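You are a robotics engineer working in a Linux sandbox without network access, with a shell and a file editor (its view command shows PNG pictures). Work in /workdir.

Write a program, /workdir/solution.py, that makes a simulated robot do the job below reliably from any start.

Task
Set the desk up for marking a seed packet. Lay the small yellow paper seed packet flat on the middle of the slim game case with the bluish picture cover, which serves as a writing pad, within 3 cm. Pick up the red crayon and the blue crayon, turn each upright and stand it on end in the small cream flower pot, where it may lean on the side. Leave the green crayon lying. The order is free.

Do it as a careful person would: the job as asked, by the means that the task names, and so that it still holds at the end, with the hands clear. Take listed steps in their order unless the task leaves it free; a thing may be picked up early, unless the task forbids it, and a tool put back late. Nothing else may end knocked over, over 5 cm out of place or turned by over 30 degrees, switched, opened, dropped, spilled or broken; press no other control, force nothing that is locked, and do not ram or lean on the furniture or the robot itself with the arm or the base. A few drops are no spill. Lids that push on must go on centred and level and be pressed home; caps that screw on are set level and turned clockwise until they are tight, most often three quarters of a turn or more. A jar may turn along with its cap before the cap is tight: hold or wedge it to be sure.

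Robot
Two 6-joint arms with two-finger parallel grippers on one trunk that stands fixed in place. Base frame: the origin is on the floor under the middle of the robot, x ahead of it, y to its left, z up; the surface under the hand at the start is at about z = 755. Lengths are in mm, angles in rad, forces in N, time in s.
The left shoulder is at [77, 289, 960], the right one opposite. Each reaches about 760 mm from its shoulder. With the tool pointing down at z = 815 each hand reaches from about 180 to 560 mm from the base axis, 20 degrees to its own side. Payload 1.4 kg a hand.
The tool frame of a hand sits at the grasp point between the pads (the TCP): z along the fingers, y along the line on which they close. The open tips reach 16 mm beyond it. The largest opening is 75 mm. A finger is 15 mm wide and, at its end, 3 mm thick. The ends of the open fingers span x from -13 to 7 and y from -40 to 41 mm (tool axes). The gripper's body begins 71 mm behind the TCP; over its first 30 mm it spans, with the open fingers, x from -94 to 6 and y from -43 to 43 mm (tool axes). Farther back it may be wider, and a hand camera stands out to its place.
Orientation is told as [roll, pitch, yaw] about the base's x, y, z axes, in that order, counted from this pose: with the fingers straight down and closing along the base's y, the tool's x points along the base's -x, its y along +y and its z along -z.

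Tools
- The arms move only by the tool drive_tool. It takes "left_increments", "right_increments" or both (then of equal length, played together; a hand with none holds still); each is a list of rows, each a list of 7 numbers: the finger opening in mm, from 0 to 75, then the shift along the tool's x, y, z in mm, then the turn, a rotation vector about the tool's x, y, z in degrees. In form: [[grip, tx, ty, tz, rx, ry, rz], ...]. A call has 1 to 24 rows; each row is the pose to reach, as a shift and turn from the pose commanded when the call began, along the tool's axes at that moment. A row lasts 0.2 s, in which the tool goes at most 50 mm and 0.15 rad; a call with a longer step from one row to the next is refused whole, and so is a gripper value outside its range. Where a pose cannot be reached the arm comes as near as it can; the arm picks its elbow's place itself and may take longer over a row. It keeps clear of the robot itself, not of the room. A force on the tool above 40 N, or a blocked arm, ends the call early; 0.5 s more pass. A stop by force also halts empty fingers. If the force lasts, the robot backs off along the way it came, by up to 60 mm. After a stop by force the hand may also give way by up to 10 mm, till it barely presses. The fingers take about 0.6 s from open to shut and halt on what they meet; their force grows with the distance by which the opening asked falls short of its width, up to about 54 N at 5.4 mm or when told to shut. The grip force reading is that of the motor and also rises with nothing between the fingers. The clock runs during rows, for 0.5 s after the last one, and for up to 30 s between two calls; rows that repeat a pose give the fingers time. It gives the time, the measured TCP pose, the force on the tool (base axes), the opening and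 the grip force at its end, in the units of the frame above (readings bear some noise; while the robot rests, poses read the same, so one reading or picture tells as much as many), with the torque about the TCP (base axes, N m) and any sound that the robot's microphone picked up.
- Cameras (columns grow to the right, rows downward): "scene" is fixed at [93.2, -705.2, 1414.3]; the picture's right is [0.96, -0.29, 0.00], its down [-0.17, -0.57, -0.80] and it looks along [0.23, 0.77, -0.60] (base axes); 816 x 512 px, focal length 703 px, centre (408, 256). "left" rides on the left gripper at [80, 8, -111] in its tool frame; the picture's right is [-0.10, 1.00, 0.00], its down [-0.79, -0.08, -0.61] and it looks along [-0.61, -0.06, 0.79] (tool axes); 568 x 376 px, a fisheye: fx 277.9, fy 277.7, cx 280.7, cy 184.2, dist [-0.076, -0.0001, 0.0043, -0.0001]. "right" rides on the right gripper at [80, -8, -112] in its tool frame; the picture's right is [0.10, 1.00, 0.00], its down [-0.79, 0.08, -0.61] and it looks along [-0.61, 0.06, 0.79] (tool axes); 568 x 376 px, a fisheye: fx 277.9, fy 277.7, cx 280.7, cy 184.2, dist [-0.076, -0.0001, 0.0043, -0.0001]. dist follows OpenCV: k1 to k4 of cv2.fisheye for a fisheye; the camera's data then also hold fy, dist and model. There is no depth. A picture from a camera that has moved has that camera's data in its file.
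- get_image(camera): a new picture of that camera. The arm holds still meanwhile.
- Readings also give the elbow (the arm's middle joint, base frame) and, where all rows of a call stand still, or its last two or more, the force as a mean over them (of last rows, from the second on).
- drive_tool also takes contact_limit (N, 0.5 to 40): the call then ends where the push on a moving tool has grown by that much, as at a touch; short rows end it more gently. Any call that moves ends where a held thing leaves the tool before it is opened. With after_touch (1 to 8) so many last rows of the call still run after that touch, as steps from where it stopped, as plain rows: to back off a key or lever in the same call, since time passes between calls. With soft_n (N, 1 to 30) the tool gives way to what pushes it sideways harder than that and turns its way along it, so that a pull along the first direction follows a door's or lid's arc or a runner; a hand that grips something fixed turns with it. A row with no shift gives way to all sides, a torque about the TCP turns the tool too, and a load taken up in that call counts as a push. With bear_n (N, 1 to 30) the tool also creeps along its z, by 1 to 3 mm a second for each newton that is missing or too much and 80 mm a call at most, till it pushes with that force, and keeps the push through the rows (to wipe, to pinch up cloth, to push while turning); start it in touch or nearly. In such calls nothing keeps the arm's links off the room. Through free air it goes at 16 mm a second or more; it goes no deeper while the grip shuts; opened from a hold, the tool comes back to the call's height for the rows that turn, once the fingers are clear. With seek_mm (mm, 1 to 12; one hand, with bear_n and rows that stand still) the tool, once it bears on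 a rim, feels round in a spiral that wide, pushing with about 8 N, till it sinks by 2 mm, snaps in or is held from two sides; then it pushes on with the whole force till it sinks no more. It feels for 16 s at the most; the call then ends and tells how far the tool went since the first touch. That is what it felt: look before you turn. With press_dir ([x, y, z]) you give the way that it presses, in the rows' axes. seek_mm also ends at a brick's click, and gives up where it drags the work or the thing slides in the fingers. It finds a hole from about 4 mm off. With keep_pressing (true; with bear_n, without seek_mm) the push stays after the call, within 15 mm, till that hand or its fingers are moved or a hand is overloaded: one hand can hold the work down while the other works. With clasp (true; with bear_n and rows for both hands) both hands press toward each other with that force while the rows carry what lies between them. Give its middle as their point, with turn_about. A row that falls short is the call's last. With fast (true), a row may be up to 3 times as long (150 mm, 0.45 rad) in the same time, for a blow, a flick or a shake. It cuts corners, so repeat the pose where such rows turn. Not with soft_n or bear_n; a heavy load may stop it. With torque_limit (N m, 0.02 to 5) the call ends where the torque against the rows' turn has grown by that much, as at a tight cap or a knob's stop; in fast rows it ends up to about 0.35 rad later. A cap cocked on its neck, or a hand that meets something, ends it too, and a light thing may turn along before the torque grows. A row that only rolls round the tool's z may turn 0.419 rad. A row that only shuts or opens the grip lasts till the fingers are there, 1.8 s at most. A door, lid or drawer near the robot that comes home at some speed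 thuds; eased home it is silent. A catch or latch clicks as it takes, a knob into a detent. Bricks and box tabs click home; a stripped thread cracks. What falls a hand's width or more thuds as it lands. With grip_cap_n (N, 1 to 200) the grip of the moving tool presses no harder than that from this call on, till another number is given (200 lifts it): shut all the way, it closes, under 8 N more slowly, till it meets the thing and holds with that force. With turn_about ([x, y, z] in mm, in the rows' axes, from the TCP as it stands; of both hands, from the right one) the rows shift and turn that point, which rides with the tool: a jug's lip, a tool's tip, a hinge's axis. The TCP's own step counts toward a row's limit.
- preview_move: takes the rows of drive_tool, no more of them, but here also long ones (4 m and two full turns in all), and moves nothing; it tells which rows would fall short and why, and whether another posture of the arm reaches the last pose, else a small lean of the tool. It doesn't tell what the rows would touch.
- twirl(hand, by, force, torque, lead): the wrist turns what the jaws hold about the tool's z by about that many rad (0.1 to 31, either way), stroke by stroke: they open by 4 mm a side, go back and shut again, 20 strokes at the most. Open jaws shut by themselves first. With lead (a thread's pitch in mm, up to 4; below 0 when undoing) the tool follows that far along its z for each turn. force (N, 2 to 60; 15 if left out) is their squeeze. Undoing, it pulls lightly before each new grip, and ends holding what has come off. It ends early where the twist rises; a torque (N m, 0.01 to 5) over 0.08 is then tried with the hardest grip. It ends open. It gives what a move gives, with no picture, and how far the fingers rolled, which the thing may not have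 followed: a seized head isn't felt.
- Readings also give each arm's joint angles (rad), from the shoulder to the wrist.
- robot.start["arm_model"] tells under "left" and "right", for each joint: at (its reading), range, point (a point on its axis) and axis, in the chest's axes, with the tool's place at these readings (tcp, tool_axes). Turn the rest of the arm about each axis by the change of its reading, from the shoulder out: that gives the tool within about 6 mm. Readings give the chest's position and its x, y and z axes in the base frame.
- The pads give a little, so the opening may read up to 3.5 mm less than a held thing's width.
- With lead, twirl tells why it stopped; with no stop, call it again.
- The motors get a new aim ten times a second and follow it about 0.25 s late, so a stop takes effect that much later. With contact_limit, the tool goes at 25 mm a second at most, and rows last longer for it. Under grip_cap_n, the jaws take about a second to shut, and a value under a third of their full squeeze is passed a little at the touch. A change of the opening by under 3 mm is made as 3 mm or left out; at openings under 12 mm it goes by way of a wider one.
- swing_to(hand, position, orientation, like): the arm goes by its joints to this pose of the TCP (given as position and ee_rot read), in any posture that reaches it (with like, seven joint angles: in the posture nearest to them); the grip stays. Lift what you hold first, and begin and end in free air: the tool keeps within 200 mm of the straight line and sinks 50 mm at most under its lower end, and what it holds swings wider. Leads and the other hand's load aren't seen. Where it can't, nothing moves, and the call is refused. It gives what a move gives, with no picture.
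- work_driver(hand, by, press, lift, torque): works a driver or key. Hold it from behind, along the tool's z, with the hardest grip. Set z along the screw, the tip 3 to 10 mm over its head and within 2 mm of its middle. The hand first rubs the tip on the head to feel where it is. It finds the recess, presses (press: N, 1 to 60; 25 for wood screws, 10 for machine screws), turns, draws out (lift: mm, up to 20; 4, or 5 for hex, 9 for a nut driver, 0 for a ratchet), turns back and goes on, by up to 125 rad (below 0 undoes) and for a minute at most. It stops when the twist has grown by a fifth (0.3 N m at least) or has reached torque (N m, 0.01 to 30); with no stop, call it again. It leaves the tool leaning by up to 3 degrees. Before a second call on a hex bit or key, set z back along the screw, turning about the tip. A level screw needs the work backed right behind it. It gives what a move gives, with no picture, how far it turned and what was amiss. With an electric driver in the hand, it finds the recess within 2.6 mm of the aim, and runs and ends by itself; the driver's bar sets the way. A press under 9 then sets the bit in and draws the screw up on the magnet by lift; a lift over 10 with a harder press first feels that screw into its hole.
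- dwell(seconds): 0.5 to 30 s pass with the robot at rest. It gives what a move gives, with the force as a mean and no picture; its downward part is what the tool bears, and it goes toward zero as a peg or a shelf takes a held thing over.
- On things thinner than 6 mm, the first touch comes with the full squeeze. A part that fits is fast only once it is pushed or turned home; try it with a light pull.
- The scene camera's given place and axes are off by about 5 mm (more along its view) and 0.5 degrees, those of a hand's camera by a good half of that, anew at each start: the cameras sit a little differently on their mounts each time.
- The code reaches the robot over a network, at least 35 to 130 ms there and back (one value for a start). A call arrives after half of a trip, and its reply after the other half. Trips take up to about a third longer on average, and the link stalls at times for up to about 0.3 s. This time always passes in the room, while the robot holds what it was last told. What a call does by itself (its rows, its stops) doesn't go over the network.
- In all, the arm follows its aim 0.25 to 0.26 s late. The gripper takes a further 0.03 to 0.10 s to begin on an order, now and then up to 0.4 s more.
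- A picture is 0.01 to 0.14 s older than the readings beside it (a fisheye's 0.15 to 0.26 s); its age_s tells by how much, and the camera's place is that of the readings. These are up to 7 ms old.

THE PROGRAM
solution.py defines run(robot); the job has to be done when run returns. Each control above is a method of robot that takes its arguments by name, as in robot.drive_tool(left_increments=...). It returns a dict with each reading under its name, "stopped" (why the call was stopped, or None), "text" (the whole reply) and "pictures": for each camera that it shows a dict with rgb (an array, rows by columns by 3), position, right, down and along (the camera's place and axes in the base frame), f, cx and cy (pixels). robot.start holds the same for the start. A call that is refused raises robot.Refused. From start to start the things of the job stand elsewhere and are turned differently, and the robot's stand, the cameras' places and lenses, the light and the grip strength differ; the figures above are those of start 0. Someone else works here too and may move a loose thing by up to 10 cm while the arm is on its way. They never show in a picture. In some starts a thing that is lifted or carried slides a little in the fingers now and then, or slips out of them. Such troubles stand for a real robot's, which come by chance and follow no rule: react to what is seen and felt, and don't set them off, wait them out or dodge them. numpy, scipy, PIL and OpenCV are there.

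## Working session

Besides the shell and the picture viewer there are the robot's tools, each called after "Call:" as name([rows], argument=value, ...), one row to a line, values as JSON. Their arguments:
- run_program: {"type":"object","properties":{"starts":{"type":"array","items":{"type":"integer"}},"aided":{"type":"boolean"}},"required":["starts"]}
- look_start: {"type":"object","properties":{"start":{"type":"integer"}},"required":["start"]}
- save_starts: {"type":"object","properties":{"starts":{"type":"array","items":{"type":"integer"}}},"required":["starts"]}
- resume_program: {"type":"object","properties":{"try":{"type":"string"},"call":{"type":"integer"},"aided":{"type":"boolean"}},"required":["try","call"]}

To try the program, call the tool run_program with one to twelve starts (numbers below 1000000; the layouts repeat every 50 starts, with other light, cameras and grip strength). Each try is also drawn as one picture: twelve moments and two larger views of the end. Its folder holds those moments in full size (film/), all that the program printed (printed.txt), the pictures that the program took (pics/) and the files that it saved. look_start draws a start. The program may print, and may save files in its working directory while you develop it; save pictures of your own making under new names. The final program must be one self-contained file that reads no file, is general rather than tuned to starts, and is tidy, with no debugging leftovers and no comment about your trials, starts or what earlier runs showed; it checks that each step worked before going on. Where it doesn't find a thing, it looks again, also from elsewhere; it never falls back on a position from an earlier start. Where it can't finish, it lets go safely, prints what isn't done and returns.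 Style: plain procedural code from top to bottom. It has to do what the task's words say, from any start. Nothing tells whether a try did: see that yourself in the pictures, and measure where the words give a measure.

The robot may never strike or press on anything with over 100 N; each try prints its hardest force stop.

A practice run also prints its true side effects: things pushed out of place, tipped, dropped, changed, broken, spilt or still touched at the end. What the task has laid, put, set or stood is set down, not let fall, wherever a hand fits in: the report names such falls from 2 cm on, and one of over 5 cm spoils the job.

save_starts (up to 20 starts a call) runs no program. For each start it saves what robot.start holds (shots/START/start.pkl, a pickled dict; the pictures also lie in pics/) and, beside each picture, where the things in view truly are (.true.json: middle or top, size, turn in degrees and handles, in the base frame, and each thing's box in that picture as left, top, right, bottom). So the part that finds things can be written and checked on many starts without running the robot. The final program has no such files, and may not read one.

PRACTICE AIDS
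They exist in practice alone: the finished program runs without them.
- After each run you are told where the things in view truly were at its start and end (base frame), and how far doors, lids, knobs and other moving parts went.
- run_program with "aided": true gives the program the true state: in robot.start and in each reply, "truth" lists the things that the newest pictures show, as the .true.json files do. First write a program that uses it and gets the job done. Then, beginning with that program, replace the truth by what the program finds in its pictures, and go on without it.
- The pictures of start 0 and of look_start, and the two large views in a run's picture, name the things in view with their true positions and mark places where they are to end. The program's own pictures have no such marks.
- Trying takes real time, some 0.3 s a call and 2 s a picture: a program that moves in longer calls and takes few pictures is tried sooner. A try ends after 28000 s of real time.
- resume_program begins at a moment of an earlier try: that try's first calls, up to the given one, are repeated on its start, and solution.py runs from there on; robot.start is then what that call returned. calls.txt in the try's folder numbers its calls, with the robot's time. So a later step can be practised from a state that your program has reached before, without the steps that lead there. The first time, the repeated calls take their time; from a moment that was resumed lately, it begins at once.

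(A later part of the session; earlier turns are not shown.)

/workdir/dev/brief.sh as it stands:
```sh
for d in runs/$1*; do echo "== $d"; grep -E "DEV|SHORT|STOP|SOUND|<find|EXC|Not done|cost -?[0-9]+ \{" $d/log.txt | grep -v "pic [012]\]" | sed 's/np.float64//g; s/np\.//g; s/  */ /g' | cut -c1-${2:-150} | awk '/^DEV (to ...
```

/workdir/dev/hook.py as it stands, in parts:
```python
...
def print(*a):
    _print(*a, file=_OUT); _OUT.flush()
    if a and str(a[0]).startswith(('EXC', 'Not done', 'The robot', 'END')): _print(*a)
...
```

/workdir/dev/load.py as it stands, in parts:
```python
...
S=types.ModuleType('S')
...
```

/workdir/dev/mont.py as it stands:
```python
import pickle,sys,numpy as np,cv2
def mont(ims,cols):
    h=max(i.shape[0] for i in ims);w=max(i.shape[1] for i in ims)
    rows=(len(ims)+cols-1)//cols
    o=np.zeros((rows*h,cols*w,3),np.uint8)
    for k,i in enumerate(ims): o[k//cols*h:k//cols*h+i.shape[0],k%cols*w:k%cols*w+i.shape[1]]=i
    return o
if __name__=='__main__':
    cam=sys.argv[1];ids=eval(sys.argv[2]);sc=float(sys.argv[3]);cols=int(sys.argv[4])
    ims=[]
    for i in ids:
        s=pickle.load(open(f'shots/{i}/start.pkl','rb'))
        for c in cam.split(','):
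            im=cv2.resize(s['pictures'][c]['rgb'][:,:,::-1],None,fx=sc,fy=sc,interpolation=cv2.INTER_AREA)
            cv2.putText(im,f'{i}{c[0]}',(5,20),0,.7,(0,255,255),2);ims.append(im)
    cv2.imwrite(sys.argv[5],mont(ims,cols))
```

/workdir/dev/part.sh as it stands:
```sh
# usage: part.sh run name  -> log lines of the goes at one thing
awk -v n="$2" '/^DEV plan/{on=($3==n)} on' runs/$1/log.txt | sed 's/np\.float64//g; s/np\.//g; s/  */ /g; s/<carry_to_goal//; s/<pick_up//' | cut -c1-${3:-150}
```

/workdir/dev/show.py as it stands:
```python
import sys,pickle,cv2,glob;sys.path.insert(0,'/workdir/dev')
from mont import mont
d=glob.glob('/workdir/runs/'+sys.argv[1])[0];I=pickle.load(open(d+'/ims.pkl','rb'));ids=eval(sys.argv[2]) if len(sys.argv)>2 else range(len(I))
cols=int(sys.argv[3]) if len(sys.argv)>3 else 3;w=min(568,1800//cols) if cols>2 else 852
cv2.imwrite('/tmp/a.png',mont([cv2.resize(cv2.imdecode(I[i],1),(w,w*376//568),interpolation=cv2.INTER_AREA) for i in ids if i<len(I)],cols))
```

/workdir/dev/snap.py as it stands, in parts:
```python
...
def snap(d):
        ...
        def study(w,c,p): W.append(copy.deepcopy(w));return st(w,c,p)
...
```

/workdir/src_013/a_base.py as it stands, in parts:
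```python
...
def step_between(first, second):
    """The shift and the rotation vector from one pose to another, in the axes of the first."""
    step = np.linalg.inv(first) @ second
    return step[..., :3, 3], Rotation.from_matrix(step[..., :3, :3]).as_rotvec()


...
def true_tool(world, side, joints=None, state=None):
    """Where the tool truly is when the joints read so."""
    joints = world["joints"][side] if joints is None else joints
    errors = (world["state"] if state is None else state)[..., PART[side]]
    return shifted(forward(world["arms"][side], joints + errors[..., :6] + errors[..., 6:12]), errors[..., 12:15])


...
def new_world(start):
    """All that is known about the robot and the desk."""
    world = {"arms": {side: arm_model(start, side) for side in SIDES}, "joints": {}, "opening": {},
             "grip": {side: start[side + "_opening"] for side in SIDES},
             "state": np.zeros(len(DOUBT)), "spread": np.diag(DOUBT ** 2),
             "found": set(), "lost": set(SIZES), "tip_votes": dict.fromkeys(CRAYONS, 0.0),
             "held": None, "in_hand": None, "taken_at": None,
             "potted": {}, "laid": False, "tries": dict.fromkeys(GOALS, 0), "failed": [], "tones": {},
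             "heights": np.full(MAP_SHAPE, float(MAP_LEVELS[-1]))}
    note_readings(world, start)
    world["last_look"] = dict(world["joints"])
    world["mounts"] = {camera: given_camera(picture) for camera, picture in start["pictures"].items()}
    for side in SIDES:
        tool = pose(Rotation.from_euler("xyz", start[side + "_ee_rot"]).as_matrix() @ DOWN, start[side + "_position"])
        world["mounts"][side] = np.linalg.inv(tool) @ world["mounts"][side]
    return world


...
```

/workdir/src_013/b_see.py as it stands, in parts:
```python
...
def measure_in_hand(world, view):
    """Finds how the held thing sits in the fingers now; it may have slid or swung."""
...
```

```bash
cd /workdir; sed -i 's/"grip": {side: start\[side + "_opening"\] for side in SIDES},/"grip": dict.fromkeys(SIDES, 75.0),/' src/a_base.py; grep -n '"grip"' src/a_base.py; sh dev/brief.sh 014 150; for d in runs/014*; do echo $d $(grep "TRUTH seed" $d/log.txt | sed 's/np.float64//g' | awk '{printf "%s ", $6}'); done
```

```text
205:             "grip": dict.fromkeys(SIDES, 75.0),
== runs/014_start13
red left True [0.2 inf] | touch -2.3 /1.1 | pot 0.0
blue left False [inf 2.1] | touch -0.0 /-0.1 | lay -1.5
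packet right True [0.4 inf] | touch 1.4 /1.2 | lay -2.6
blue left True [ 0. inf] | touch -0.4 /1.3 | pot -0.7
== runs/014_start14
red right True [0.9 inf] | touch -3.7 /-0.7 | pot -1.0
blue left True [0.8 inf] | touch 3.3 /1.4 | pot -0.6
packet right True [0.3 inf] | touch 1.9 /-1.4 | lay -1.3
== runs/014_start15
EXCEPTION Traceback (most recent call last):
== runs/014_start16
red left True [ 0. inf] | touch 2.2 /0.2 | pot 1.4
blue left False [3.1 2.1] | touch 2.1 /0.9 | lay 0.6
packet right True [0.3 inf] | touch 1.6 /-1.3 | lay -1.8
blue left True [ 0. inf] | touch 1.8 /-0.8 | pot -0.8
== runs/014_start17
red left False [4.9 2. ] | touch 1.8 /0.5 | lay 0.4
blue left True [1.2 inf] | touch 1.2 /3.6 | pot 1.7
packet right True [0.8 inf] | touch 2.4 /2.8 | lay -0.5
red left True [ 0. inf] | touch 1.2 /0.9 | pot 0.2
== runs/014_start18
red right True [0.8 inf] | touch -2.2 /-1.0 | pot -1.1
blue left True [0.9 inf] | touch 1.2 /-0.1 | pot -1.5
packet right True [2.1 2.5] | touch 1.8 /0.0
 [pic 32] r pot0.81 cas0.55 cost 6 {'case'} [ 1.4 0.9 3.8 0.1 -0.4 0.1]
 [pic 33] s pot0.98 gre0.96 cas0.64 cost 0 {'case'}  | lay -6.2
 [pic 36] r pot0.85 pac1.04 cas0.59 cost 1 {'case'} [ 0.3 -0. -0.2 -0. -0.1 -0.1]
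== runs/014_start20
red left True [0.2 inf] | touch -4.4 /2.8 | pot -1.4
blue left True [0.1 inf] | touch -1.1 /0.8 | pot -2.5
packet left True [0.4 inf] | touch -1.3 /-2.0 | lay -2.9
== runs/014_start21
red left True [1.5 inf]
 [pic 4] l pot0.57 red1.06 blu1.01 pac0.47 cas0.41 cost 11 {'red'} [ 2. -2.5 -0.5 -0.8 -1.1 -0.9]
blue left False [3.8 2. ] | touch 7.6 /1.0 | lay 9.0
packet right True [2.5 2.9] | touch -2.0 /-0.6 | lay -9.3
red right True [1.6 inf] | touch -0.6 /0.1 | pot -0.8
blue left True [ 0. inf] | touch 6.9 /1.5 | lay 0.6
blue left True [ 0. inf] | touch 8.7 /-1.5 | pot -3.6
runs/014_start13 757.0) 783.0) 810.0) 792.0) 771.0)
runs/014_start14 757.0) 779.0) 810.0) 794.0) 771.0)
runs/014_start15 757.0)
runs/014_start16 757.0) 782.0) 809.0) 791.0) 771.0)
runs/014_start17 757.0) 772.0) 805.0) 792.0) 771.0)
runs/014_start18 757.0) 775.0) 816.0) 868.0) 811.0) 797.0) 793.0) 771.0)
runs/014_start20 757.0) 781.0) 812.0) 796.0) 771.0)
runs/014_start21 757.0) 784.0) 819.0) 802.0) 771.0)
```

```bash
cd /workdir; sh dev/part.sh 014_start18 packet 140 | sed -n 10,60p; echo; sh dev/part.sh 014_start21 packet 140 | sed -n 10,40p
```

```text
#74 t99 r touch_down<close_on n8 [ 293.1 -181.8 774.1] h-37 t15 l-0.1 o62.2 g0.0 F[-1.5, 0.6, 4.0] 
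DEV touch above 1.8 aside 0.0
#75 t102 r set_grip<close_on n2 [ 293. -181.8 774.1] h-37 t15 l-0.1 o44.5 g7.5 F[-0.9, 0.2, 2.9] 
#76 t103 r rise n3 [ 287.4 -185.1 791.7] h-37 t15 l-1.4 o44.5 g6.7 F[0.0, 0.8, -3.3] 
 [pic 26] r cas0.34 cost 4 [-0.4 1.1 0.2 -0.2 0.3 -0.6]
 TRUTH seed packet (290.0, -180.0, 775.0) -37.0 1
 in hand cover 0.79 share 1.00 strain 1.1 [-0.9 -1.8 -2.3] [-0.1 0.8 -0.2]
#78 t107 r travel n11 [ 588.2 -126.3 832.6] h15 t25 l0.1 o44.5 g6.9 F[-9.3, -2.1, -0.1] 
 [pic 27] s pot1.00 gre0.95 cas0.66 cost 7 
 TRUTH seed packet (593.0, -120.0, 816.0) 15.0 10
 [pic 28] r pot0.83 cost 1 [ 0.2 1.1 -1.3 -0.2 -0. 0.7]
 in hand cover 0.78 share 0.92 strain 0.2 [ 0.4 0.1 -0.5] [ 0.3 -0.4 0. ]
#81 t109 r travel<look_at n4 [ 526. -124.2 885.7] h1 t24 l0.1 o44.5 g7.3 F[9.1, 3.2, 0.1] 
 [pic 29] r pot0.85 cas0.61 cost 4 [ 2. -1.5 2.6 0. -0.5 -0.4]
 TRUTH seed packet (530.0, -122.0, 868.0) 1.0 9
#83 t111 r travel n4 [ 583.8 -124. 830.6] h14 t24 l-0.3 o44.5 g7.5 F[-14.8, -4.1, -0.8] 
 [pic 30] s pot0.98 gre0.97 cas0.68 cost 2 
 TRUTH seed packet (586.0, -119.0, 811.0) 14.0 9
 [pic 31] r pot0.82 cas0.49X cost 1 [-2.4 0.3 -2.7 -0. 0.6 0.1]
 in hand cover 0.77 share 0.88 strain 0.1 [ 0.2 0.2 -0.2] [ 0.1 0.1 -0. ]
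#86 t112 r approach<lay_down n2 [ 583.6 -124.9 813.3] h15 t24 l-0.2 o44.5 g7.4 F[-9.8, -3.6, 0.2] 
 [pic 32] r pot0.81 cas0.55 cost 6 {'case'} [ 1.4 0.9 3.8 0.1 -0.4 0.1]
 TRUTH seed packet (588.0, -120.0, 797.0) 15.0 9
 [pic 33] s pot0.98 gre0.96 cas0.64 cost 0 {'case'} 
 [pic 34] r pot0.79 cas0.54 cost 14 [-3.5 -2. -2.9 0.2 1. 0.6]
 in hand cover 0.78 share 0.88 strain 0.1 [ 0. 0.1 -0. ] [ 0.2 0.1 -0. ]
#90 t114 r approach<lay_down n1 [ 582.6 -125.7 810.1] h15 t23 l-0.2 o44.5 g7.8 F[-14.1, -4.9, -0.4] 
 [pic 35] r pot0.73 cas0.52 cost 2 [ 0.8 0.8 -0.3 0. -0.2 -0.3]
 TRUTH seed packet (590.0, -120.0, 793.0) 16.0 9
#92 t114 r approach<lay_down n1 [ 586.6 -123.9 806.1] h15 t24 l-0.4 o44.5 g7.2 F[1.3, 1.1, 0.6] 
#93 t118 r touch_down<lay_down n12 [ 588.2 -123.3 788. ] h15 t25 l-0.4 o44.5 g8.0 F[-0.3, -0.1, 2.9] 
DEV lay above -6.2
#94 t119 r set_grip<let_go<lay_down n2 [ 590.5 -123.4 788.6] h15 t25 l-0.6 o62.5 g0.1 F[-7.3, -2.2, 3.4] 
#95 t120 r rise<lay_down n6 [ 582.9 -126.1 821. ] h15 t22 l-0.8 o62.5 g0.0 F[-0.9, 0.2, -2.4] 
#96 t122 r rise<lay_down n4 [ 591.3 -123.2 852.2] h15 t25 l-0.6 o62.5 g0.1 F[4.6, 2.2, -0.9] 
 [pic 36] r pot0.85 pac1.04 cas0.59 cost 1 {'case'} [ 0.3 -0. -0.2 -0. -0.1 -0.1]
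 TRUTH seed packet (595.0, -112.0, 771.0) 16.0 0
 TRUTH game case (588.0, -113.0, 762.0) -155.0 0
#98 t124 r travel<look_at<check_case n4 [ 525. -111.1 898.8] h0 t26 l0.5 o62.5 g0.0 F[5.8, 1.7, 1.1] 
 [pic 37] r pot0.86 pac1.02 cas0.74 cost 2 [ 0.1 -0.3 -0.3 0. -0. 0.1]
#100 t128 r travel<park<make_room<look_at n15 [ 234.1 -441. 999.7] h40 t6 l-0.5 o62.5 g0.1 F[1.3, 0.7, -0.5] 
#101 t132 l travel<look_at<check_pot n18 [541.6 65.1 931.9] h-139 t-20 l1.4 o22.3 g0.2 F[0.5, -0.7, 0.5] 
 [pic 38] l pot0.89 gre0.97 pac0.97 cas0.65 cost 6 [-1.5 -1.1 -2.2 0.2 -0.3 0.3]
#103 t136 l travel<park n19 [ 237.4 439.6 1004. ] h-41 t4 l0.1 o22.3 g0.0 F[2.9, 1.1, 1.1] 
END {'red': 1, 'blue': 1, 'packet': 1} failed 0 cpu 12

#35 t56 r touch_down<close_on n8 [ 349.1 -130.3 770.5] h-15 t25 l0.0 o62.0 g0.3 F[0.2, -0.3, 4.0] 
DEV touch above -2.0 aside -0.6
#36 t58 r set_grip<close_on n2 [ 349.9 -129.9 770. ] h-14 t25 l-0.1 o44.5 g7.8 F[-1.8, -1.0, 2.5] 
#37 t60 r rise n3 [ 344.6 -134.4 783.8] h-14 t24 l-1.5 o44.5 g7.6 F[0.9, -1.1, -1.3] 
#38 t60 r rise n2 [ 350.6 -129.4 797.3] h-14 t25 l-0.1 o44.5 g7.2 F[0.6, -0.2, -3.3] 
 [pic 12] r pot0.46 red0.72 blu0.94 gre0.70 cost 4 [ 0.3 0. 0.2 -0. 0.1 -0.2]
 TRUTH seed packet (344.0, -122.0, 784.0) -15.0 0
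 in hand cover 0.82 share 1.00 strain 1.7 [-1.4 -3. 2.5] [ 0.1 0.7 -0.5]
#40 t64 r travel n11 [ 652.7 -117.8 833.2] h15 t42 l0.2 o44.5 g7.8 F[-7.9, -1.4, 0.5] 
 [pic 13] s pot1.03 red0.87 blu1.09 gre0.99 cas0.84 cost 1 
 TRUTH seed packet (645.0, -107.0, 819.0) 14.0 17
 [pic 14] r pot0.33 cas0.39 cost 4 [-4.6 6.1 -1. -0.4 0.7 0.4]
 in hand cover 0.79 share 0.94 strain 0.2 [ 0.6 0.2 -0.5] [-0.2 -0.3 -0.1]
#43 t65 r approach<lay_down n2 [ 651.4 -113.6 814.5] h16 t42 l-0.2 o44.5 g7.3 F[-5.9, -1.6, 0.5] 
 [pic 15] r cas0.41 cost 3 [ 0.4 1.5 1.8 -0.2 -0.1 0.1]
 TRUTH seed packet (648.0, -107.0, 802.0) 15.0 17
#45 t66 r approach<lay_down n2 [ 650.7 -115.9 806.2] h16 t42 l0.2 o44.5 g6.9 F[-0.7, 0.4, 2.5] 
#46 t69 r touch_down<lay_down n12 [ 655.9 -115.2 784.4] h16 t43 l0.2 o44.5 g8.3 F[-0.9, 1.2, 2.4] 
DEV lay above -9.3
#47 t71 r set_grip<let_go<lay_down n2 [ 656.3 -114.8 785.2] h16 t43 l0.2 o62.4 g0.0 F[-4.5, -0.7, 3.0] 
#48 t72 r rise<lay_down n6 [ 648.2 -117.5 816.6] h16 t40 l0.1 o62.5 g0.2 F[0.1, -0.4, -2.9] 
#49 t74 r rise<lay_down n4 [ 655.5 -115.2 847.3] h16 t43 l0.1 o62.5 g0.1 F[-3.4, 0.0, -1.8] 
 [pic 16] r pot0.40 pac1.04 cas0.49X cost 3 [-0.7 -0.5 -1.7 0. 0.2 -0.3]
 TRUTH seed packet (653.0, -115.0, 771.0) 15.0 0
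 TRUTH game case (650.0, -117.0, 762.0) -166.0 0
#51 t76 r travel<look_at<check_case n4 [ 564.1 -112.4 883.8] h0 t41 l0.4 o62.5 g0.1 F[5.3, 1.9, -0.5] 
 [pic 17] r pot0.93 pac1.00 cas0.80 cost 18 [ 1. 1.6 -0.4 -0.1 -0.2 0.5]
```

```bash
cd /workdir; sh dev/part.sh 014_start21 blue 150 | grep -v "approach" | cut -c1-150
```

```text
DEV plan blue left False [3.8 2. ]
#6 t18 l travel<come_over n19 [329.4 -31.1 816.9] h-11 t0 l-1.0 o25.7 g0.1 F[-2.5, 2.5, -0.4] 
 [pic 5] l blu1.07 gre1.11 pac0.99 cost 3 [-0.9 -1.1 -2.7 0.5 0.2 -0.1]
 [pic 6] l blu1.08 gre1.11 pac0.96 cost 1 [-0.7 0. 0.4 0. 0.2 0.1]
#13 t23 l touch_down<close_on n8 [328.8 -28.4 778.6] h-12 t-0 l0.2 o25.7 g0.0 F[-4.1, 2.9, 6.0] 
DEV touch above 7.6 aside 1.0
#14 t26 l set_grip<close_on n2 [330. -30.7 779.2] h-12 t0 l-0.5 o7.3 g40.3 F[1.0, -0.3, 5.2] 
#15 t27 l rise n3 [324.9 -25.2 785.6] h-12 t-2 l0.7 o7.3 g40.0 F[-1.6, 2.7, -2.2] 
#16 t28 l rise n3 [330.7 -30.9 804.9] h-12 t0 l-0.3 o7.3 g40.6 F[-0.2, 0.8, -2.0] 
 [pic 7] l gre1.11 pac1.07 cost 2 [-0.9 -0.5 -0.5 0.1 0. 0.1]
 TRUTH crayon (346.0, -26.0, 783.0) 167.0 23
 in hand cover 0.26 share 0.99 strain 0.4 [ 1.8 0.1 -0.7] [-0. 1.6 0. ]
#18 t33 l travel<lay_aside n19 [363.5 -21.5 807.2] h-119 t-1 l0.8 o7.3 g40.5 F[2.3, -1.0, 0.1] 
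 [pic 8] l red1.01 cost 2 [ 5. 1.4 1.6 -0.7 0.5 -0.4]
 TRUTH crayon (355.0, -28.0, 787.0) 60.0 24
#22 t38 l touch_down<lay_down<lay_aside n12 [358.7 -19. 781.2] h-120 t-2 l0.1 o7.3 g40.1 F[-0.9, 1.6, 5.3] 
DEV lay above 9.0
#23 t39 l set_grip<let_go<lay_down<lay_aside n2 [359.6 -20.9 780.2] h-120 t-2 l0.5 o26.3 g0.5 F[-1.7, 0.6, 4.7] 
#24 t40 l rise<lay_down<lay_aside n5 [356.3 -15.9 806.9] h-120 t-2 l-1.2 o26.3 g0.0 F[0.8, 0.8, -1.6] 
#25 t42 l rise<lay_down<lay_aside n3 [359.1 -21. 826.2] h-120 t-1 l0.1 o26.3 g0.0 F[0.6, -0.6, -2.0] 
 [pic 9] l red0.99 blu1.07 pac0.35 cost 4 [ 0.1 -0.4 -1.6 0.1 -0.1 -0.1]
 TRUTH crayon (344.0, -26.0, 759.0) 59.0 23
DEV plan blue left True [ 0. inf]
#78 t112 r travel<park<make_room<come_over n23 [ 241. -443.8 1003.9] h40 t7 l-0.7 o22.4 g0.1 F[1.8, -0.9, 0.7] 
#79 t117 l travel<come_over n19 [358.6 -6.2 824.6] h59 t-27 l-0.4 o26.3 g0.0 F[-2.8, 1.8, 1.1] 
 [pic 25] l blu1.07 pac0.99 cas0.90 cost 9 [ 0.1 -0.1 2.6 0.1 0.4 0.1]
 [pic 26] l blu1.06 pac0.93 cas0.54 cost 6 [ 0.3 -0. 0.2 0.1 0.1 0. ]
#86 t123 l touch_down<close_on n8 [359.6 -8. 778.4] h59 t-28 l0.5 o26.3 g0.0 F[-4.0, 3.9, 6.1] 
DEV touch above 6.9 aside 1.5
#87 t125 l set_grip<close_on n2 [360.6 -8.9 778.4] h59 t-29 l-0.1 o7.4 g36.9 F[2.4, 0.2, 5.4] 
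#88 t126 l rise n3 [357.1 -6.8 785.6] h59 t-28 l1.1 o7.4 g36.9 F[3.8, 0.2, -2.6] 
#89 t127 l rise n3 [358.5 -6.7 803.6] h59 t-28 l0.8 o7.4 g36.2 F[0.8, 0.1, -1.6] 
 [pic 27] l pac0.91 cas0.56 cost 3 [-0.6 0. 0.2 -0.1 0.2 -0. ]
 TRUTH crayon (341.0, -24.0, 783.0) 59.0 23
 in hand cover 0.55 share 0.99 strain 0.6 [-3.2 0.5 -7. ] [ 0. -18.1 0.1]
#91 t129 l travel<lay_aside n2 [360.7 -8.5 804.8] h59 t-29 l-0.1 o7.4 g36.1 F[3.2, 0.4, -2.4] 
 [pic 28] l pac1.00 cas0.67 cost 3 [-0.6 0.3 -0.2 -0.1 0.1 -0.1]
 TRUTH crayon (344.0, -25.0, 783.0) 58.0 23
#95 t134 l touch_down<lay_down<lay_aside n12 [362.2 -11. 779. ] h59 t-29 l-0.6 o7.4 g35.7 F[-0.5, 1.0, 3.9] 
DEV lay above 0.6
#96 t135 l set_grip<let_go<lay_down<lay_aside n2 [368.2 -13.9 779.5] h60 t-29 l-2.3 o26.3 g0.1 F[0.7, 1.1, 4.7] 
#97 t137 l rise<lay_down<lay_aside n5 [359.2 -8.8 812.5] h59 t-30 l0.8 o26.4 g0.1 F[1.1, 0.0, -1.9] 
#98 t138 l rise<lay_down<lay_aside n3 [366.4 -13.2 833.1] h60 t-29 l-2.3 o26.4 g0.0 F[-0.4, 1.7, -1.0] 
 [pic 29] l blu0.86 pac0.98 cas0.90 cost 2 [ 0.2 0. 0. 0. 0.1 -0.1]
 TRUTH crayon (347.0, -29.0, 759.0) 59.0 23
DEV plan blue left True [ 0. inf]
#100 t139 l travel<come_over n2 [370.3 -13.5 828. ] h59 t-28 l-1.6 o26.4 g0.1 F[-0.1, 0.5, 1.5] 
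 [pic 30] l blu0.83 pac0.96 cas0.90 cost 3 [ 0.1 -0.3 0.1 0.1 0.1 0.1]
 [pic 31] l blu1.01 pac1.00 cas0.67 cost 3 [ 0.6 -0.3 0.8 0.2 0. 0.1]
#107 t145 l touch_down<close_on n8 [364.5 -12. 780.2] h59 t-28 l-0.3 o26.3 g0.1 F[-3.4, 2.4, 4.6] 
DEV touch above 8.7 aside -1.5
#108 t148 l set_grip<close_on n2 [364.7 -12.9 779.4] h59 t-29 l-0.3 o7.4 g43.8 F[-0.7, 1.6, 3.5] 
#109 t149 l rise n3 [361.9 -10.5 787.7] h59 t-28 l0.8 o7.4 g43.5 F[0.0, 0.4, -1.2] 
#110 t150 l rise n3 [364.3 -11.6 804.6] h59 t-28 l-0.1 o7.4 g43.7 F[4.3, -0.8, -3.5] 
 [pic 32] l pac0.99 cas0.66 cost 2 [-1.4 0.5 -0.6 -0.3 0. -0.1]
 TRUTH crayon (347.0, -28.0, 783.0) 59.0 21
 in hand cover 0.55 share 1.00 strain 0.6 [-2.3 0.7 -7.4] [ 0.1 -15.7 0.1]
#112 t156 l travel n24 [575.1 70.9 933.6] h-43 t30 l5.5 o7.4 g43.4 F[2.8, -2.3, 1.6] 
 [pic 33] s pot1.05 gre1.05 pac1.00 cas0.98 cost 19 
 TRUTH crayon (573.0, 68.0, 903.0) -53.0 58
 [pic 34] l pot0.48 pac1.00 cas0.87 cost 7 [-1.1 -3.5 -0.9 0.3 -0.1 -0.2]
 in hand cover 0.52 share 0.92 strain 0.6 [ 1.9 -0.4 1.4] [-0.1 1.6 0.4]
 [pic 35] l pot0.66 pac0.95 cas0.74 cost 5 [-0.8 0.1 -2. -0.1 0.2 0.1]
 TRUTH crayon (573.0, 80.0, 858.0) -53.0 57
#120 t162 l touch_down<stand_in_pot n7 [575.5 77.5 822.6] h-43 t31 l5.8 o7.4 g43.2 F[-1.1, 1.1, 2.3] 
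DEV pot above -3.6
#121 t164 l set_grip<let_go<stand_in_pot n2 [576.4 78.3 821.8] h-43 t31 l5.9 o22.4 g0.1 F[0.6, -0.5, 1.8] 
#122 t165 l stand_in_pot n6 [562.7 84.6 848.9] h-43 t30 l5.6 o22.4 g0.0 F[7.4, -3.1, -0.9] 
#123 t167 l rise<stand_in_pot n4 [558.6 86.4 884.7] h-43 t29 l5.3 o22.4 g0.0 F[-1.1, -0.2, -2.9] 
#124 t171 l travel<look_at<check_pot n18 [529.7 67. 937. ] h-139 t-20 l1.6 o22.4 g0.0 F[-7.0, 6.0, -0.8] 
 [pic 36] l pot0.90 gre0.93 pac0.95 cas0.88 cost 11 [ 3. 0.9 5. -0.9 0.1 -0.7]
 TRUTH crayon (584.0, 108.0, 795.0) 48.0 81
 TRUTH crayon (577.0, 81.0, 793.0) -48.0 62
 TRUTH flower pot (567.0, 94.0, 787.0) 136.0 0
#126 t176 l travel<park<make_room<look_at n18 [ 242.8 443.9 1002.4] h-41 t5 l0.7 o22.4 g0.1 F[3.4, 1.2, 1.2] 
#127 t179 r travel<look_at<check_case n13 [ 568.4 -236.5 910.2] h60 t40 l0.1 o22.4 g0.0 F[2.7, -1.4, 1.3] 
 [pic 37] r pot0.82 gre0.88 pac0.96 cas0.95 cost 9 [ 0.7 -1.6 0.6 0. 0. 0.2]
#129 t182 r travel<park n13 [ 239.4 -438.5 997.8] h40 t6 l0.5 o22.4 g0.1 F[-1.3, -0.3, -1.0] 
END {'red': 2, 'blue': 3, 'packet': 1} failed 0 cpu 13
```

```bash
cd /workdir; python3 dev/show.py 014_start21 "[7,26,27,31,32,34]" 3
```

```text
(no output)
```

View /tmp/a.png

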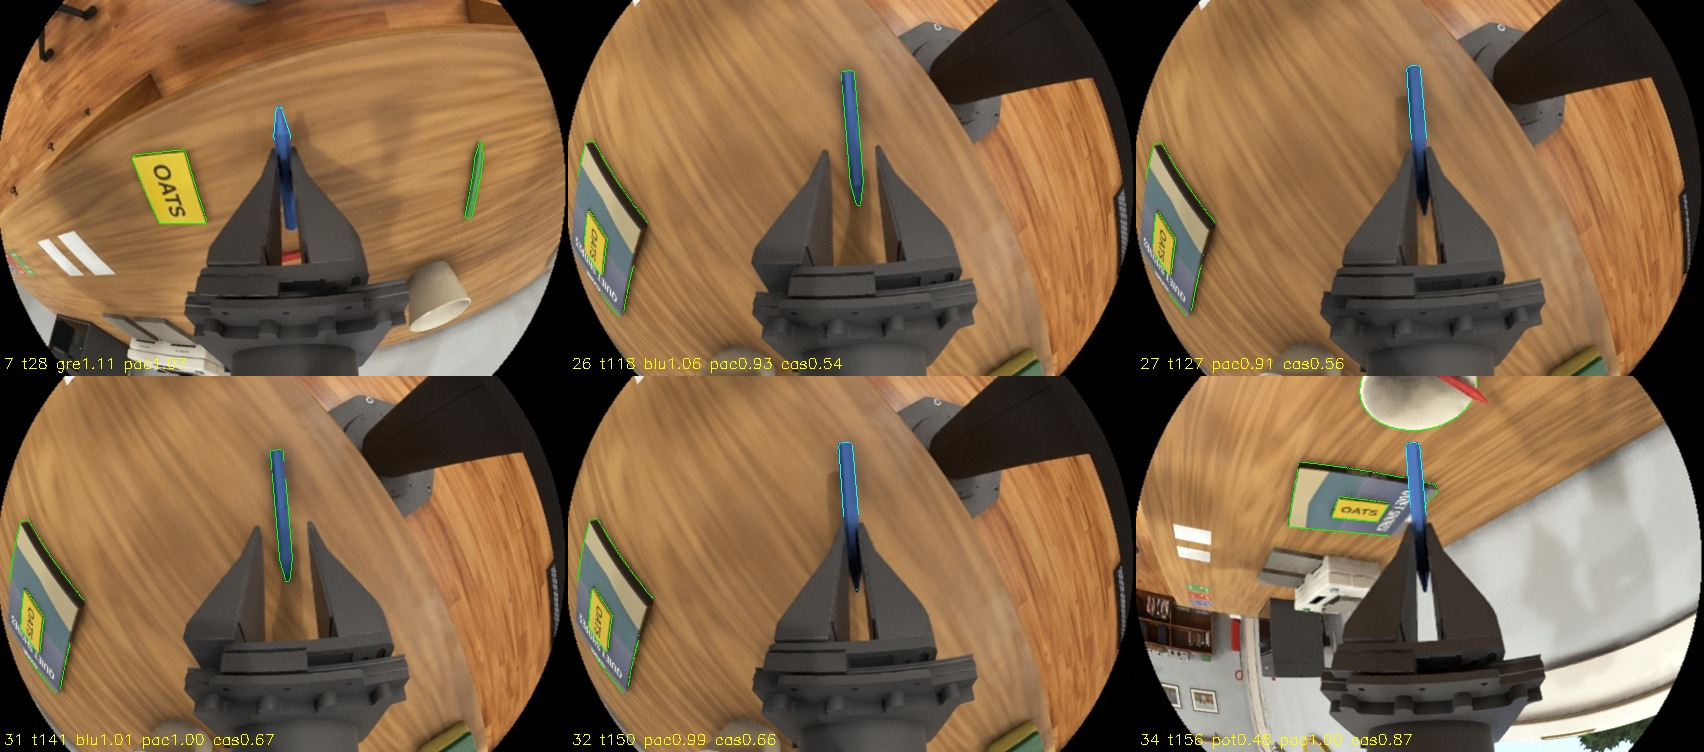

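```bash
cd /workdir; python3 - <<'E'
import glob,re
for d in sorted(glob.glob('runs/01[034]*'))+sorted(glob.glob('runs/009*')):
    name=None; out=[]; last=''
    for l in open(d+'/log.txt'):
        l=l.replace('np.float64','')
        if l.startswith('DEV plan'): name=l.split()[2]; out.append('|'+name[0])
        m=re.search(r'in hand cover (\S+) share (\S+) strain (\S+) \[(.*?)\] \[(.*?)\]',l)
        if m and name!='packet':
            s=[float(x) for x in m[4].split()]; r=[float(x) for x in m[5].split()]
            out.append(f"{s[0]:.0f}/{r[1]:.0f}")
        if l.startswith('DEV pot'): out.append('P'+l.split()[-1])
    print(d[5:], ' '.join(out))
E
```

```text
010_start12 |r 0/1 -1/2 0/1 P2.8 |b -1/2 0/-2 -0/-1 P1.2 |p |p |p |p
010_start19 |r 1/-0 0/2 -0/-0 P6.2 |b 0/0 |p |b -0/-2 1/1 -0/-1 P1.1
010_start34 |r 0/-0 |b -0/-1 -1/-1 -0/-2 P-1.5 |p |r 0/0 -0/0 -0/-0 P0.8 |p
010_start7 |r -0/-0 0/-0 0/-1 P-0.2 |b -3/3 |p |b 1/-2 -2/-2 -0/-1 P-0.2
010_start8 |r 1/1 |b 1/-1 1/-1 -0/-0 P0.4 |p |r -0/-2 -0/-0 0/-0 P-0.9 |p
010_start9 |r -1/2 |b -0/0 |p |r -1/-1 0/0 -1/-0 P-1.0 |b -1/-1 0/1 -2/-4 P-3.1 |p
013_start10 |r |b -1/-2 1/3 P1.4 |p |r -0/1 |r -1/-1 0/-0 P0.2
013_start11 |r -1/2 0/-2 P0.4 |b 0/-0 |p |b 1/0 -0/-2 P0.3
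013_start12 |r 0/2 -1/1 P1.8 |b -2/1 1/2 P1.4 |p |p
013_start34 |r -0/0 |b -1/-0 -1/-2 P1.7 |p |r 0/0 -0/0 P1.1 |p
013_start8 |r -0/1 |b 1/2 0/0 1/5 P5.4 |p |r -0/-2 -0/-0 P-0.8
013_start9 |r -0/0 |b 1/-1 |p |r 1/-2 -1/-1 P2.8 |b 0/-0 0/1 P1.7 |p
014_start13 |r 0/1 -0/0 P0.0 |b -0/-0 |p |b -0/-1 -0/1 P-0.7
014_start14 |r -0/4 1/2 P-1.0 |b 0/-2 -0/1 P-0.6 |p
014_start15 
014_start16 |r -0/-2 -0/0 0/-0 P1.4 |b -1/2 |p |b 0/-2 -0/1 P-0.8
014_start17 |r 0/0 |b -0/3 1/0 P1.7 |p |r -0/-1 -0/0 P0.2
014_start18 |r -0/1 0/0 0/-0 P-1.1 |b 1/2 1/-0 -1/-2 P-1.5 |p
014_start20 |r 1/1 1/0 P-1.4 |b -0/0 0/1 P-2.5 |p
014_start21 |r |b 2/2 |p |r -0/2 -0/-1 P-0.8 |b -3/-18 |b -2/-16 2/2 P-3.6
009_start0 |r |b -2/1 -1/-6 3/5 P-1.9 |p |r -0/-0 |r 1/-0 -1/-1 0/-1 P-0.2
009_start3 |r -1/-0 -0/2 -0/-0 P2.0 |b -2/2 |p |b -0/2 -0/-4 -1/-1 P-3.0 |p |b |b
009_start6 |r 1/0 -0/-1 -1/-1 P1.1 |b |p |b -2/5 |b -1/-0 0/-2 -0/-2 P-0.0
009_start8 |r 2/1 |b 1/4 1/1 -0/4 P4.7 |p |r -2/-1 0/-0 -0/-1 P2.0 |p |p |p |p |p |p |p
```

```bash
cd /workdir; ls dev; cat dev/t_reg.py; cat dev/dbg.py | head -30
```

```text
brief.sh
build.sh
col.py
collect.py
collect2.py
collect3.py
colplot.py
colstat.py
dbg.py
err0.py
err1.py
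feas.py
geo.py
gt.py
hand.py
hook.py
kin.py
load.py
model.py
mont.py
part.sh
plate.py
plate2.py
prof.py
show.py
snap.py
summ.py
t1.py
t_lens.py
t_log.py
t_pics.py
t_plan.py
t_reg.py
t_shape.py
t_shape2.py
t_shots.py
"""regression on logged pictures: python3 dev/t_reg.py 'glob' [v]"""
from load import *
from snap import snap
import copy,os,time
from multiprocessing import Pool
def one(d):
    out=[];n=os.path.basename(d)
    for i,(w,c,p,T) in enumerate(snap(n)):
        w=copy.deepcopy(w);P=S.PART['pot'][2]
        for k,v in S.new_world(pickle.load(open('/workdir/shots/0/start.pkl','rb'))).items(): w.setdefault(k,v)
        w['state'][P]=0;w['spread'][P]=0;w['spread'][:,P]=0;w['spread'][P,P]=1e-6
        lost=set(w['lost']);t0=time.process_time()
        v=S.study(w,c,p);line=''
        for k,s in v['sightings'].items():
            if not s: continue
            e=err({'state':dict.fromkeys([0])} and w,k,T) if T and k in v['seen'] else np.zeros(3)
            bad=(np.hypot(*e[:2])>28 or abs(e[2])>8) and k!='green'
            line+=f" {k[:3]}{s['cover']:.2f}{'!' if s['sure'] else ''}{'' if k in v['seen'] else 'X'}{'M' if k in w['dev'][1]-lost else ''}"+(f" BAD{e} st{s['strain']:.1f}" if bad else '')
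        out.append(f"{n} {i} {c[0]} held={w['held']} cost {w['dev'][0]:.0f}{line} {v['in_pot'] or ''} {time.process_time()-t0:.1f}s")
    return out
if __name__=='__main__':
    ds=[d for g in sys.argv[1].split(',') for d in sorted(glob.glob('/workdir/runs/'+g))]
    with Pool(2) as P: R=sum(P.map(one,ds,1),[])
    open('/tmp/reg.txt','w').write('\n'.join(R)+'\n');print(len(R),'pictures')
    for l in R:
        if 'BAD' in l or 'X' in l or 'M' in l: print(l)
import sys;sys.path.insert(0,'/workdir/dev')
from load import *
from snap import snap
from mont import mont
import copy
def dbg(run,i,name):
    w,c,p,T=snap(run)[i];w=copy.deepcopy(w);w['state'][S.PART['pot'][2]]=0
    v=S.make_view(w,c,p);slack=np.array([0.05, 0.05, 0.001 if name == "pot" else 0.4, 30, 30, 14])
    o=p['rgb'][:,:,::-1].copy();m=np.zeros_like(o);m[v['masks']['wood']]=(0,80,160);m[v['masks']['ground']]=(120,120,120);m[v['masks'][name]]=(255,255,255)
    print(run,i,name,w['state'][S.PART[name]]*[1,1,57.3])
    for patch,g in S.candidates(w,v,name):
        e=S.blob_edges(v,name,patch)
        if len(e[0])<20: print('  few',g);continue
        f=S.fit_outline(v,name,e,S.lying(name,g),slack);print('  ',patch.sum(),g*[1,1,57.3],f['place']*[1,1,57.3],{k:round(float(f[k]),2) for k in('cover','share','strain')})
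        for u in S.to_pixels(p,e[0]): cv2.circle(m,tuple(int(a) for a in u.round()),0,(0,255,0))
    return [cv2.resize(x,(852,564)) for x in(o,m)]
if __name__=='__main__':
    a=sys.argv[1:];cv2.imwrite('/tmp/a.png',mont(sum([dbg(a[k],int(a[k+1]),a[k+2]) for k in range(0,len(a),3)],[]),2))
```

```bash
cd /workdir; cat dev/snap.py dev/load.py; sed -i 's/"grip": dict.fromkeys(SIDES, 75.0),/"grip": dict.fromkeys(SIDES, 75.0),/' src/a_base.py
```

```text
"""snap(dir) -> list of (world_before, camera, picture, truth) by replaying the run's own solution.py on its log"""
import pickle,os,copy,types,glob,sys,tempfile
def snap(d):
    d=os.path.abspath(glob.glob('/workdir/runs/'+d)[0]);f=d+'/snap.pkl';L=pickle.load(open(d+'/log.pkl','rb'))
    pics=[(c,L[0][2]['pictures'][c],L[0][2].get('truth')) for c in('scene','left','right')]+[(k['camera'],r['pictures'][k['camera']],r.get('truth')) for n,k,r in L if n=='get_image']
    if not os.path.exists(f):
        M=types.ModuleType('M');exec(open(d+'/solution.py').read().split('# ======== dev hook')[0],M.__dict__);M.print=lambda *a:None
        W=[];st=M.study
        def study(w,c,p): W.append(copy.deepcopy(w));return st(w,c,p)
        M.study=study
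        class R:
            start=L[0][2];i=0
            class Refused(Exception):pass
            def __getattr__(s,n):
                def call(**k):
                    R.i+=1;assert L[R.i][0]==n,(R.i,n);return L[R.i][2]
                return call
        try: M.run(R())
        except Exception as e: print('replay ended',repr(e))
        for w in W: w['heights']=w['heights'].astype('uint8')
        pickle.dump(W,open(f,'wb'))
    W=pickle.load(open(f,'rb'))
    for w in W: w['heights']=w['heights'].astype(float)
    return [(w,*p) for w,p in zip(W,pics)]
import types,glob,sys
sys.path.insert(0,'/workdir/dev')
S=types.ModuleType('S')
exec(compile(''.join(open(f).read() for f in sorted(glob.glob('/workdir/src/*.py'))),'/tmp/all.py','exec'),S.__dict__)
open('/tmp/all.py','w').write(''.join(open(f).read() for f in sorted(glob.glob('/workdir/src/*.py'))))
import numpy as np,cv2,pickle
np.set_printoptions(precision=1,suppress=True,linewidth=220)
TN={'packet':'seed packet','case':'game case','pot':'flower pot','red':'crayon','blue':'crayon','green':'crayon'}
def err(world,name,T):
    x=world['state'][S.PART[name]];c=[t for t in T if t['name']==TN[name]]
    if not c: return np.full(3,np.nan)
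    t=min(c,key=lambda t:np.hypot(*(x[:2]-t['centre'][:2])));per=360 if TN[name]=='crayon' else 180
    return np.r_[x[:2]-t['centre'][:2],0 if name=='pot' else (np.degrees(x[2])-t['yaw']+per/2)%per-per/2]
def draw(world,view,picture,label=''):
    o=picture['rgb'][:,:,::-1].copy()
    if view:
        o[view['hidden']]//=2
        for n,s in view['sightings'].items():
            if not s: continue
            for u in S.to_pixels(picture,S.apply(np.linalg.inv(view['pose'])@S.thing_pose(world,n),s['points'])): cv2.circle(o,tuple(int(v) for v in u.round()),0,(0,255,0) if n in view['seen'] else (0,0,255))
        label+=' '+' '.join(f"{n[:3]}{s['cover']:.2f}{'' if n in view['seen'] else 'X'}" for n,s in view['sightings'].items() if s)
    cv2.putText(o,label,(3,o.shape[0]-8),0,.45,(0,255,255),1)
    return o
```

```bash
cd /workdir; cat > dev/t_hand.py <<'E'
from load import *
from snap import snap
import copy,os
from multiprocessing import Pool
def one(d):
    out=[];n=os.path.basename(d)
    for i,(w,c,p,T) in enumerate(snap(n)):
        if c=='scene' or not w['held'] or w['held']=='packet': continue
        w=copy.deepcopy(w);v=S.study(w,c,p);F=[];fo=S.fit_outline
        def spy(*a): f=fo(*a);F.append(f);return f
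        S.fit_outline=spy;pre=w['in_hand'].copy();S.measure_in_hand(w,v);S.fit_outline=fo
        tool=S.true_tool(w,c)
        def ds(f):
            s,r=S.step_between(pre,np.linalg.inv(tool)@f['pose']);return f"[{f['share']:.2f} {f['strain']:.1f} e{f['error']:.0f} {s[0]:.0f}/{np.degrees(r[1]):.0f}]"
        s,r=S.step_between(pre,w['in_hand'])
        out.append(f"{n} {i} {w['held'][0]} {s[0]:.0f}/{np.degrees(r[1]):.0f} "+''.join(ds(f) for f in F[:3]))
    return out
if __name__=='__main__':
    ds=[d for g in sys.argv[1].split(',') for d in sorted(glob.glob('/workdir/runs/'+g))]
    with Pool(2) as P: print('\n'.join(sum(P.map(one,ds,1),[])))
E
OMP_NUM_THREADS=1 python3 dev/t_hand.py '014_start21,014_start14,014_start17'
```

```text
014_start21 7 b 2/2 [0.99 0.4 e10 2/2][0.97 1.0 e17 4/-11][0.99 0.2 e9 2/17]
014_start21 8 b 1/1 [0.98 0.3 e13 1/1][0.98 0.8 e17 3/-12][0.98 0.3 e14 1/17]
014_start21 20 r -0/2 [0.98 0.8 e23 -0/2][0.98 2.3 e39 -0/-9][0.98 1.7 e26 -1/11]
014_start21 22 r -0/-1 [0.98 0.5 e23 -0/-1][0.98 1.4 e27 -0/-11][0.98 2.5 e36 -0/8]
014_start21 23 r -0/-0 [0.98 0.2 e18 -0/-0][0.98 1.7 e24 -0/-10][0.98 2.2 e28 -0/9]
014_start21 27 b -3/-18 [0.99 1.6 e24 0/-7][0.99 0.6 e10 -3/-18][0.99 2.3 e81 3/8]
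014_start21 28 b -1/-2 [0.99 0.1 e12 -1/-2][0.99 1.9 e24 -8/-11][0.99 1.6 e23 4/11]
014_start21 32 b -2/-16 [0.99 1.8 e30 0/-7][1.00 0.6 e13 -2/-16][1.00 2.5 e91 3/11]
014_start21 34 b 2/2 [0.92 0.6 e63 2/2][0.92 2.2 e97 -4/-9][0.92 0.9 e61 6/14]
014_start21 35 b -0/-1 [1.00 0.4 e10 -0/-1][0.99 1.6 e19 -6/-11][0.99 1.6 e30 3/10]
014_start14 6 r -0/4 [1.00 1.1 e9 -0/4][0.99 2.8 e30 -1/-8][1.00 1.6 e13 -0/8]
014_start14 8 r 1/2 [1.00 0.4 e5 1/2][0.99 1.9 e18 1/-10][0.99 2.2 e17 1/7]
014_start14 9 r 0/0 [1.00 0.1 e5 0/0][0.99 1.8 e18 0/-10][0.99 2.2 e17 -0/7]
014_start14 13 b 0/-2 [0.99 1.6 e21 0/-2][0.99 2.0 e22 -0/-11][0.99 3.0 e43 0/8]
014_start14 15 b -0/1 [0.98 0.4 e54 -0/1][0.98 1.7 e70 -1/-10][0.96 1.9 e70 -0/11]
014_start14 16 b 0/-0 [0.94 0.3 e84 0/-0][0.98 1.4 e84 -1/-13][0.92 2.0 e105 0/11]
014_start17 6 r 0/0 [1.00 0.7 e3 0/0][1.00 1.1 e8 2/-12][1.00 0.7 e4 -0/16]
014_start17 7 r 0/-0 [1.00 0.3 e3 0/-0][1.00 0.9 e5 2/-12][1.00 0.4 e6 -0/16]
014_start17 11 b -0/3 [0.97 0.8 e33 -0/3][0.97 2.8 e54 -0/-8][0.98 1.8 e34 0/7]
014_start17 13 b 1/0 [1.00 0.4 e11 1/0][1.00 2.4 e27 1/-7][1.00 2.1 e23 1/7]
014_start17 14 b 1/1 [0.97 0.2 e38 1/1][0.97 2.2 e48 1/-8][0.98 2.3 e44 0/5]
014_start17 26 r -0/-1 [1.00 0.4 e2 -0/-1][0.99 1.5 e13 -3/-11][1.00 1.9 e15 1/8]
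014_start17 28 r -0/0 [1.00 0.2 e3 -0/0][0.99 1.8 e15 -3/-10][1.00 1.6 e13 1/9]
014_start17 29 r -0/1 [1.00 0.2 e2 -0/1][0.99 1.8 e15 -3/-10][1.00 1.6 e10 1/9]
```

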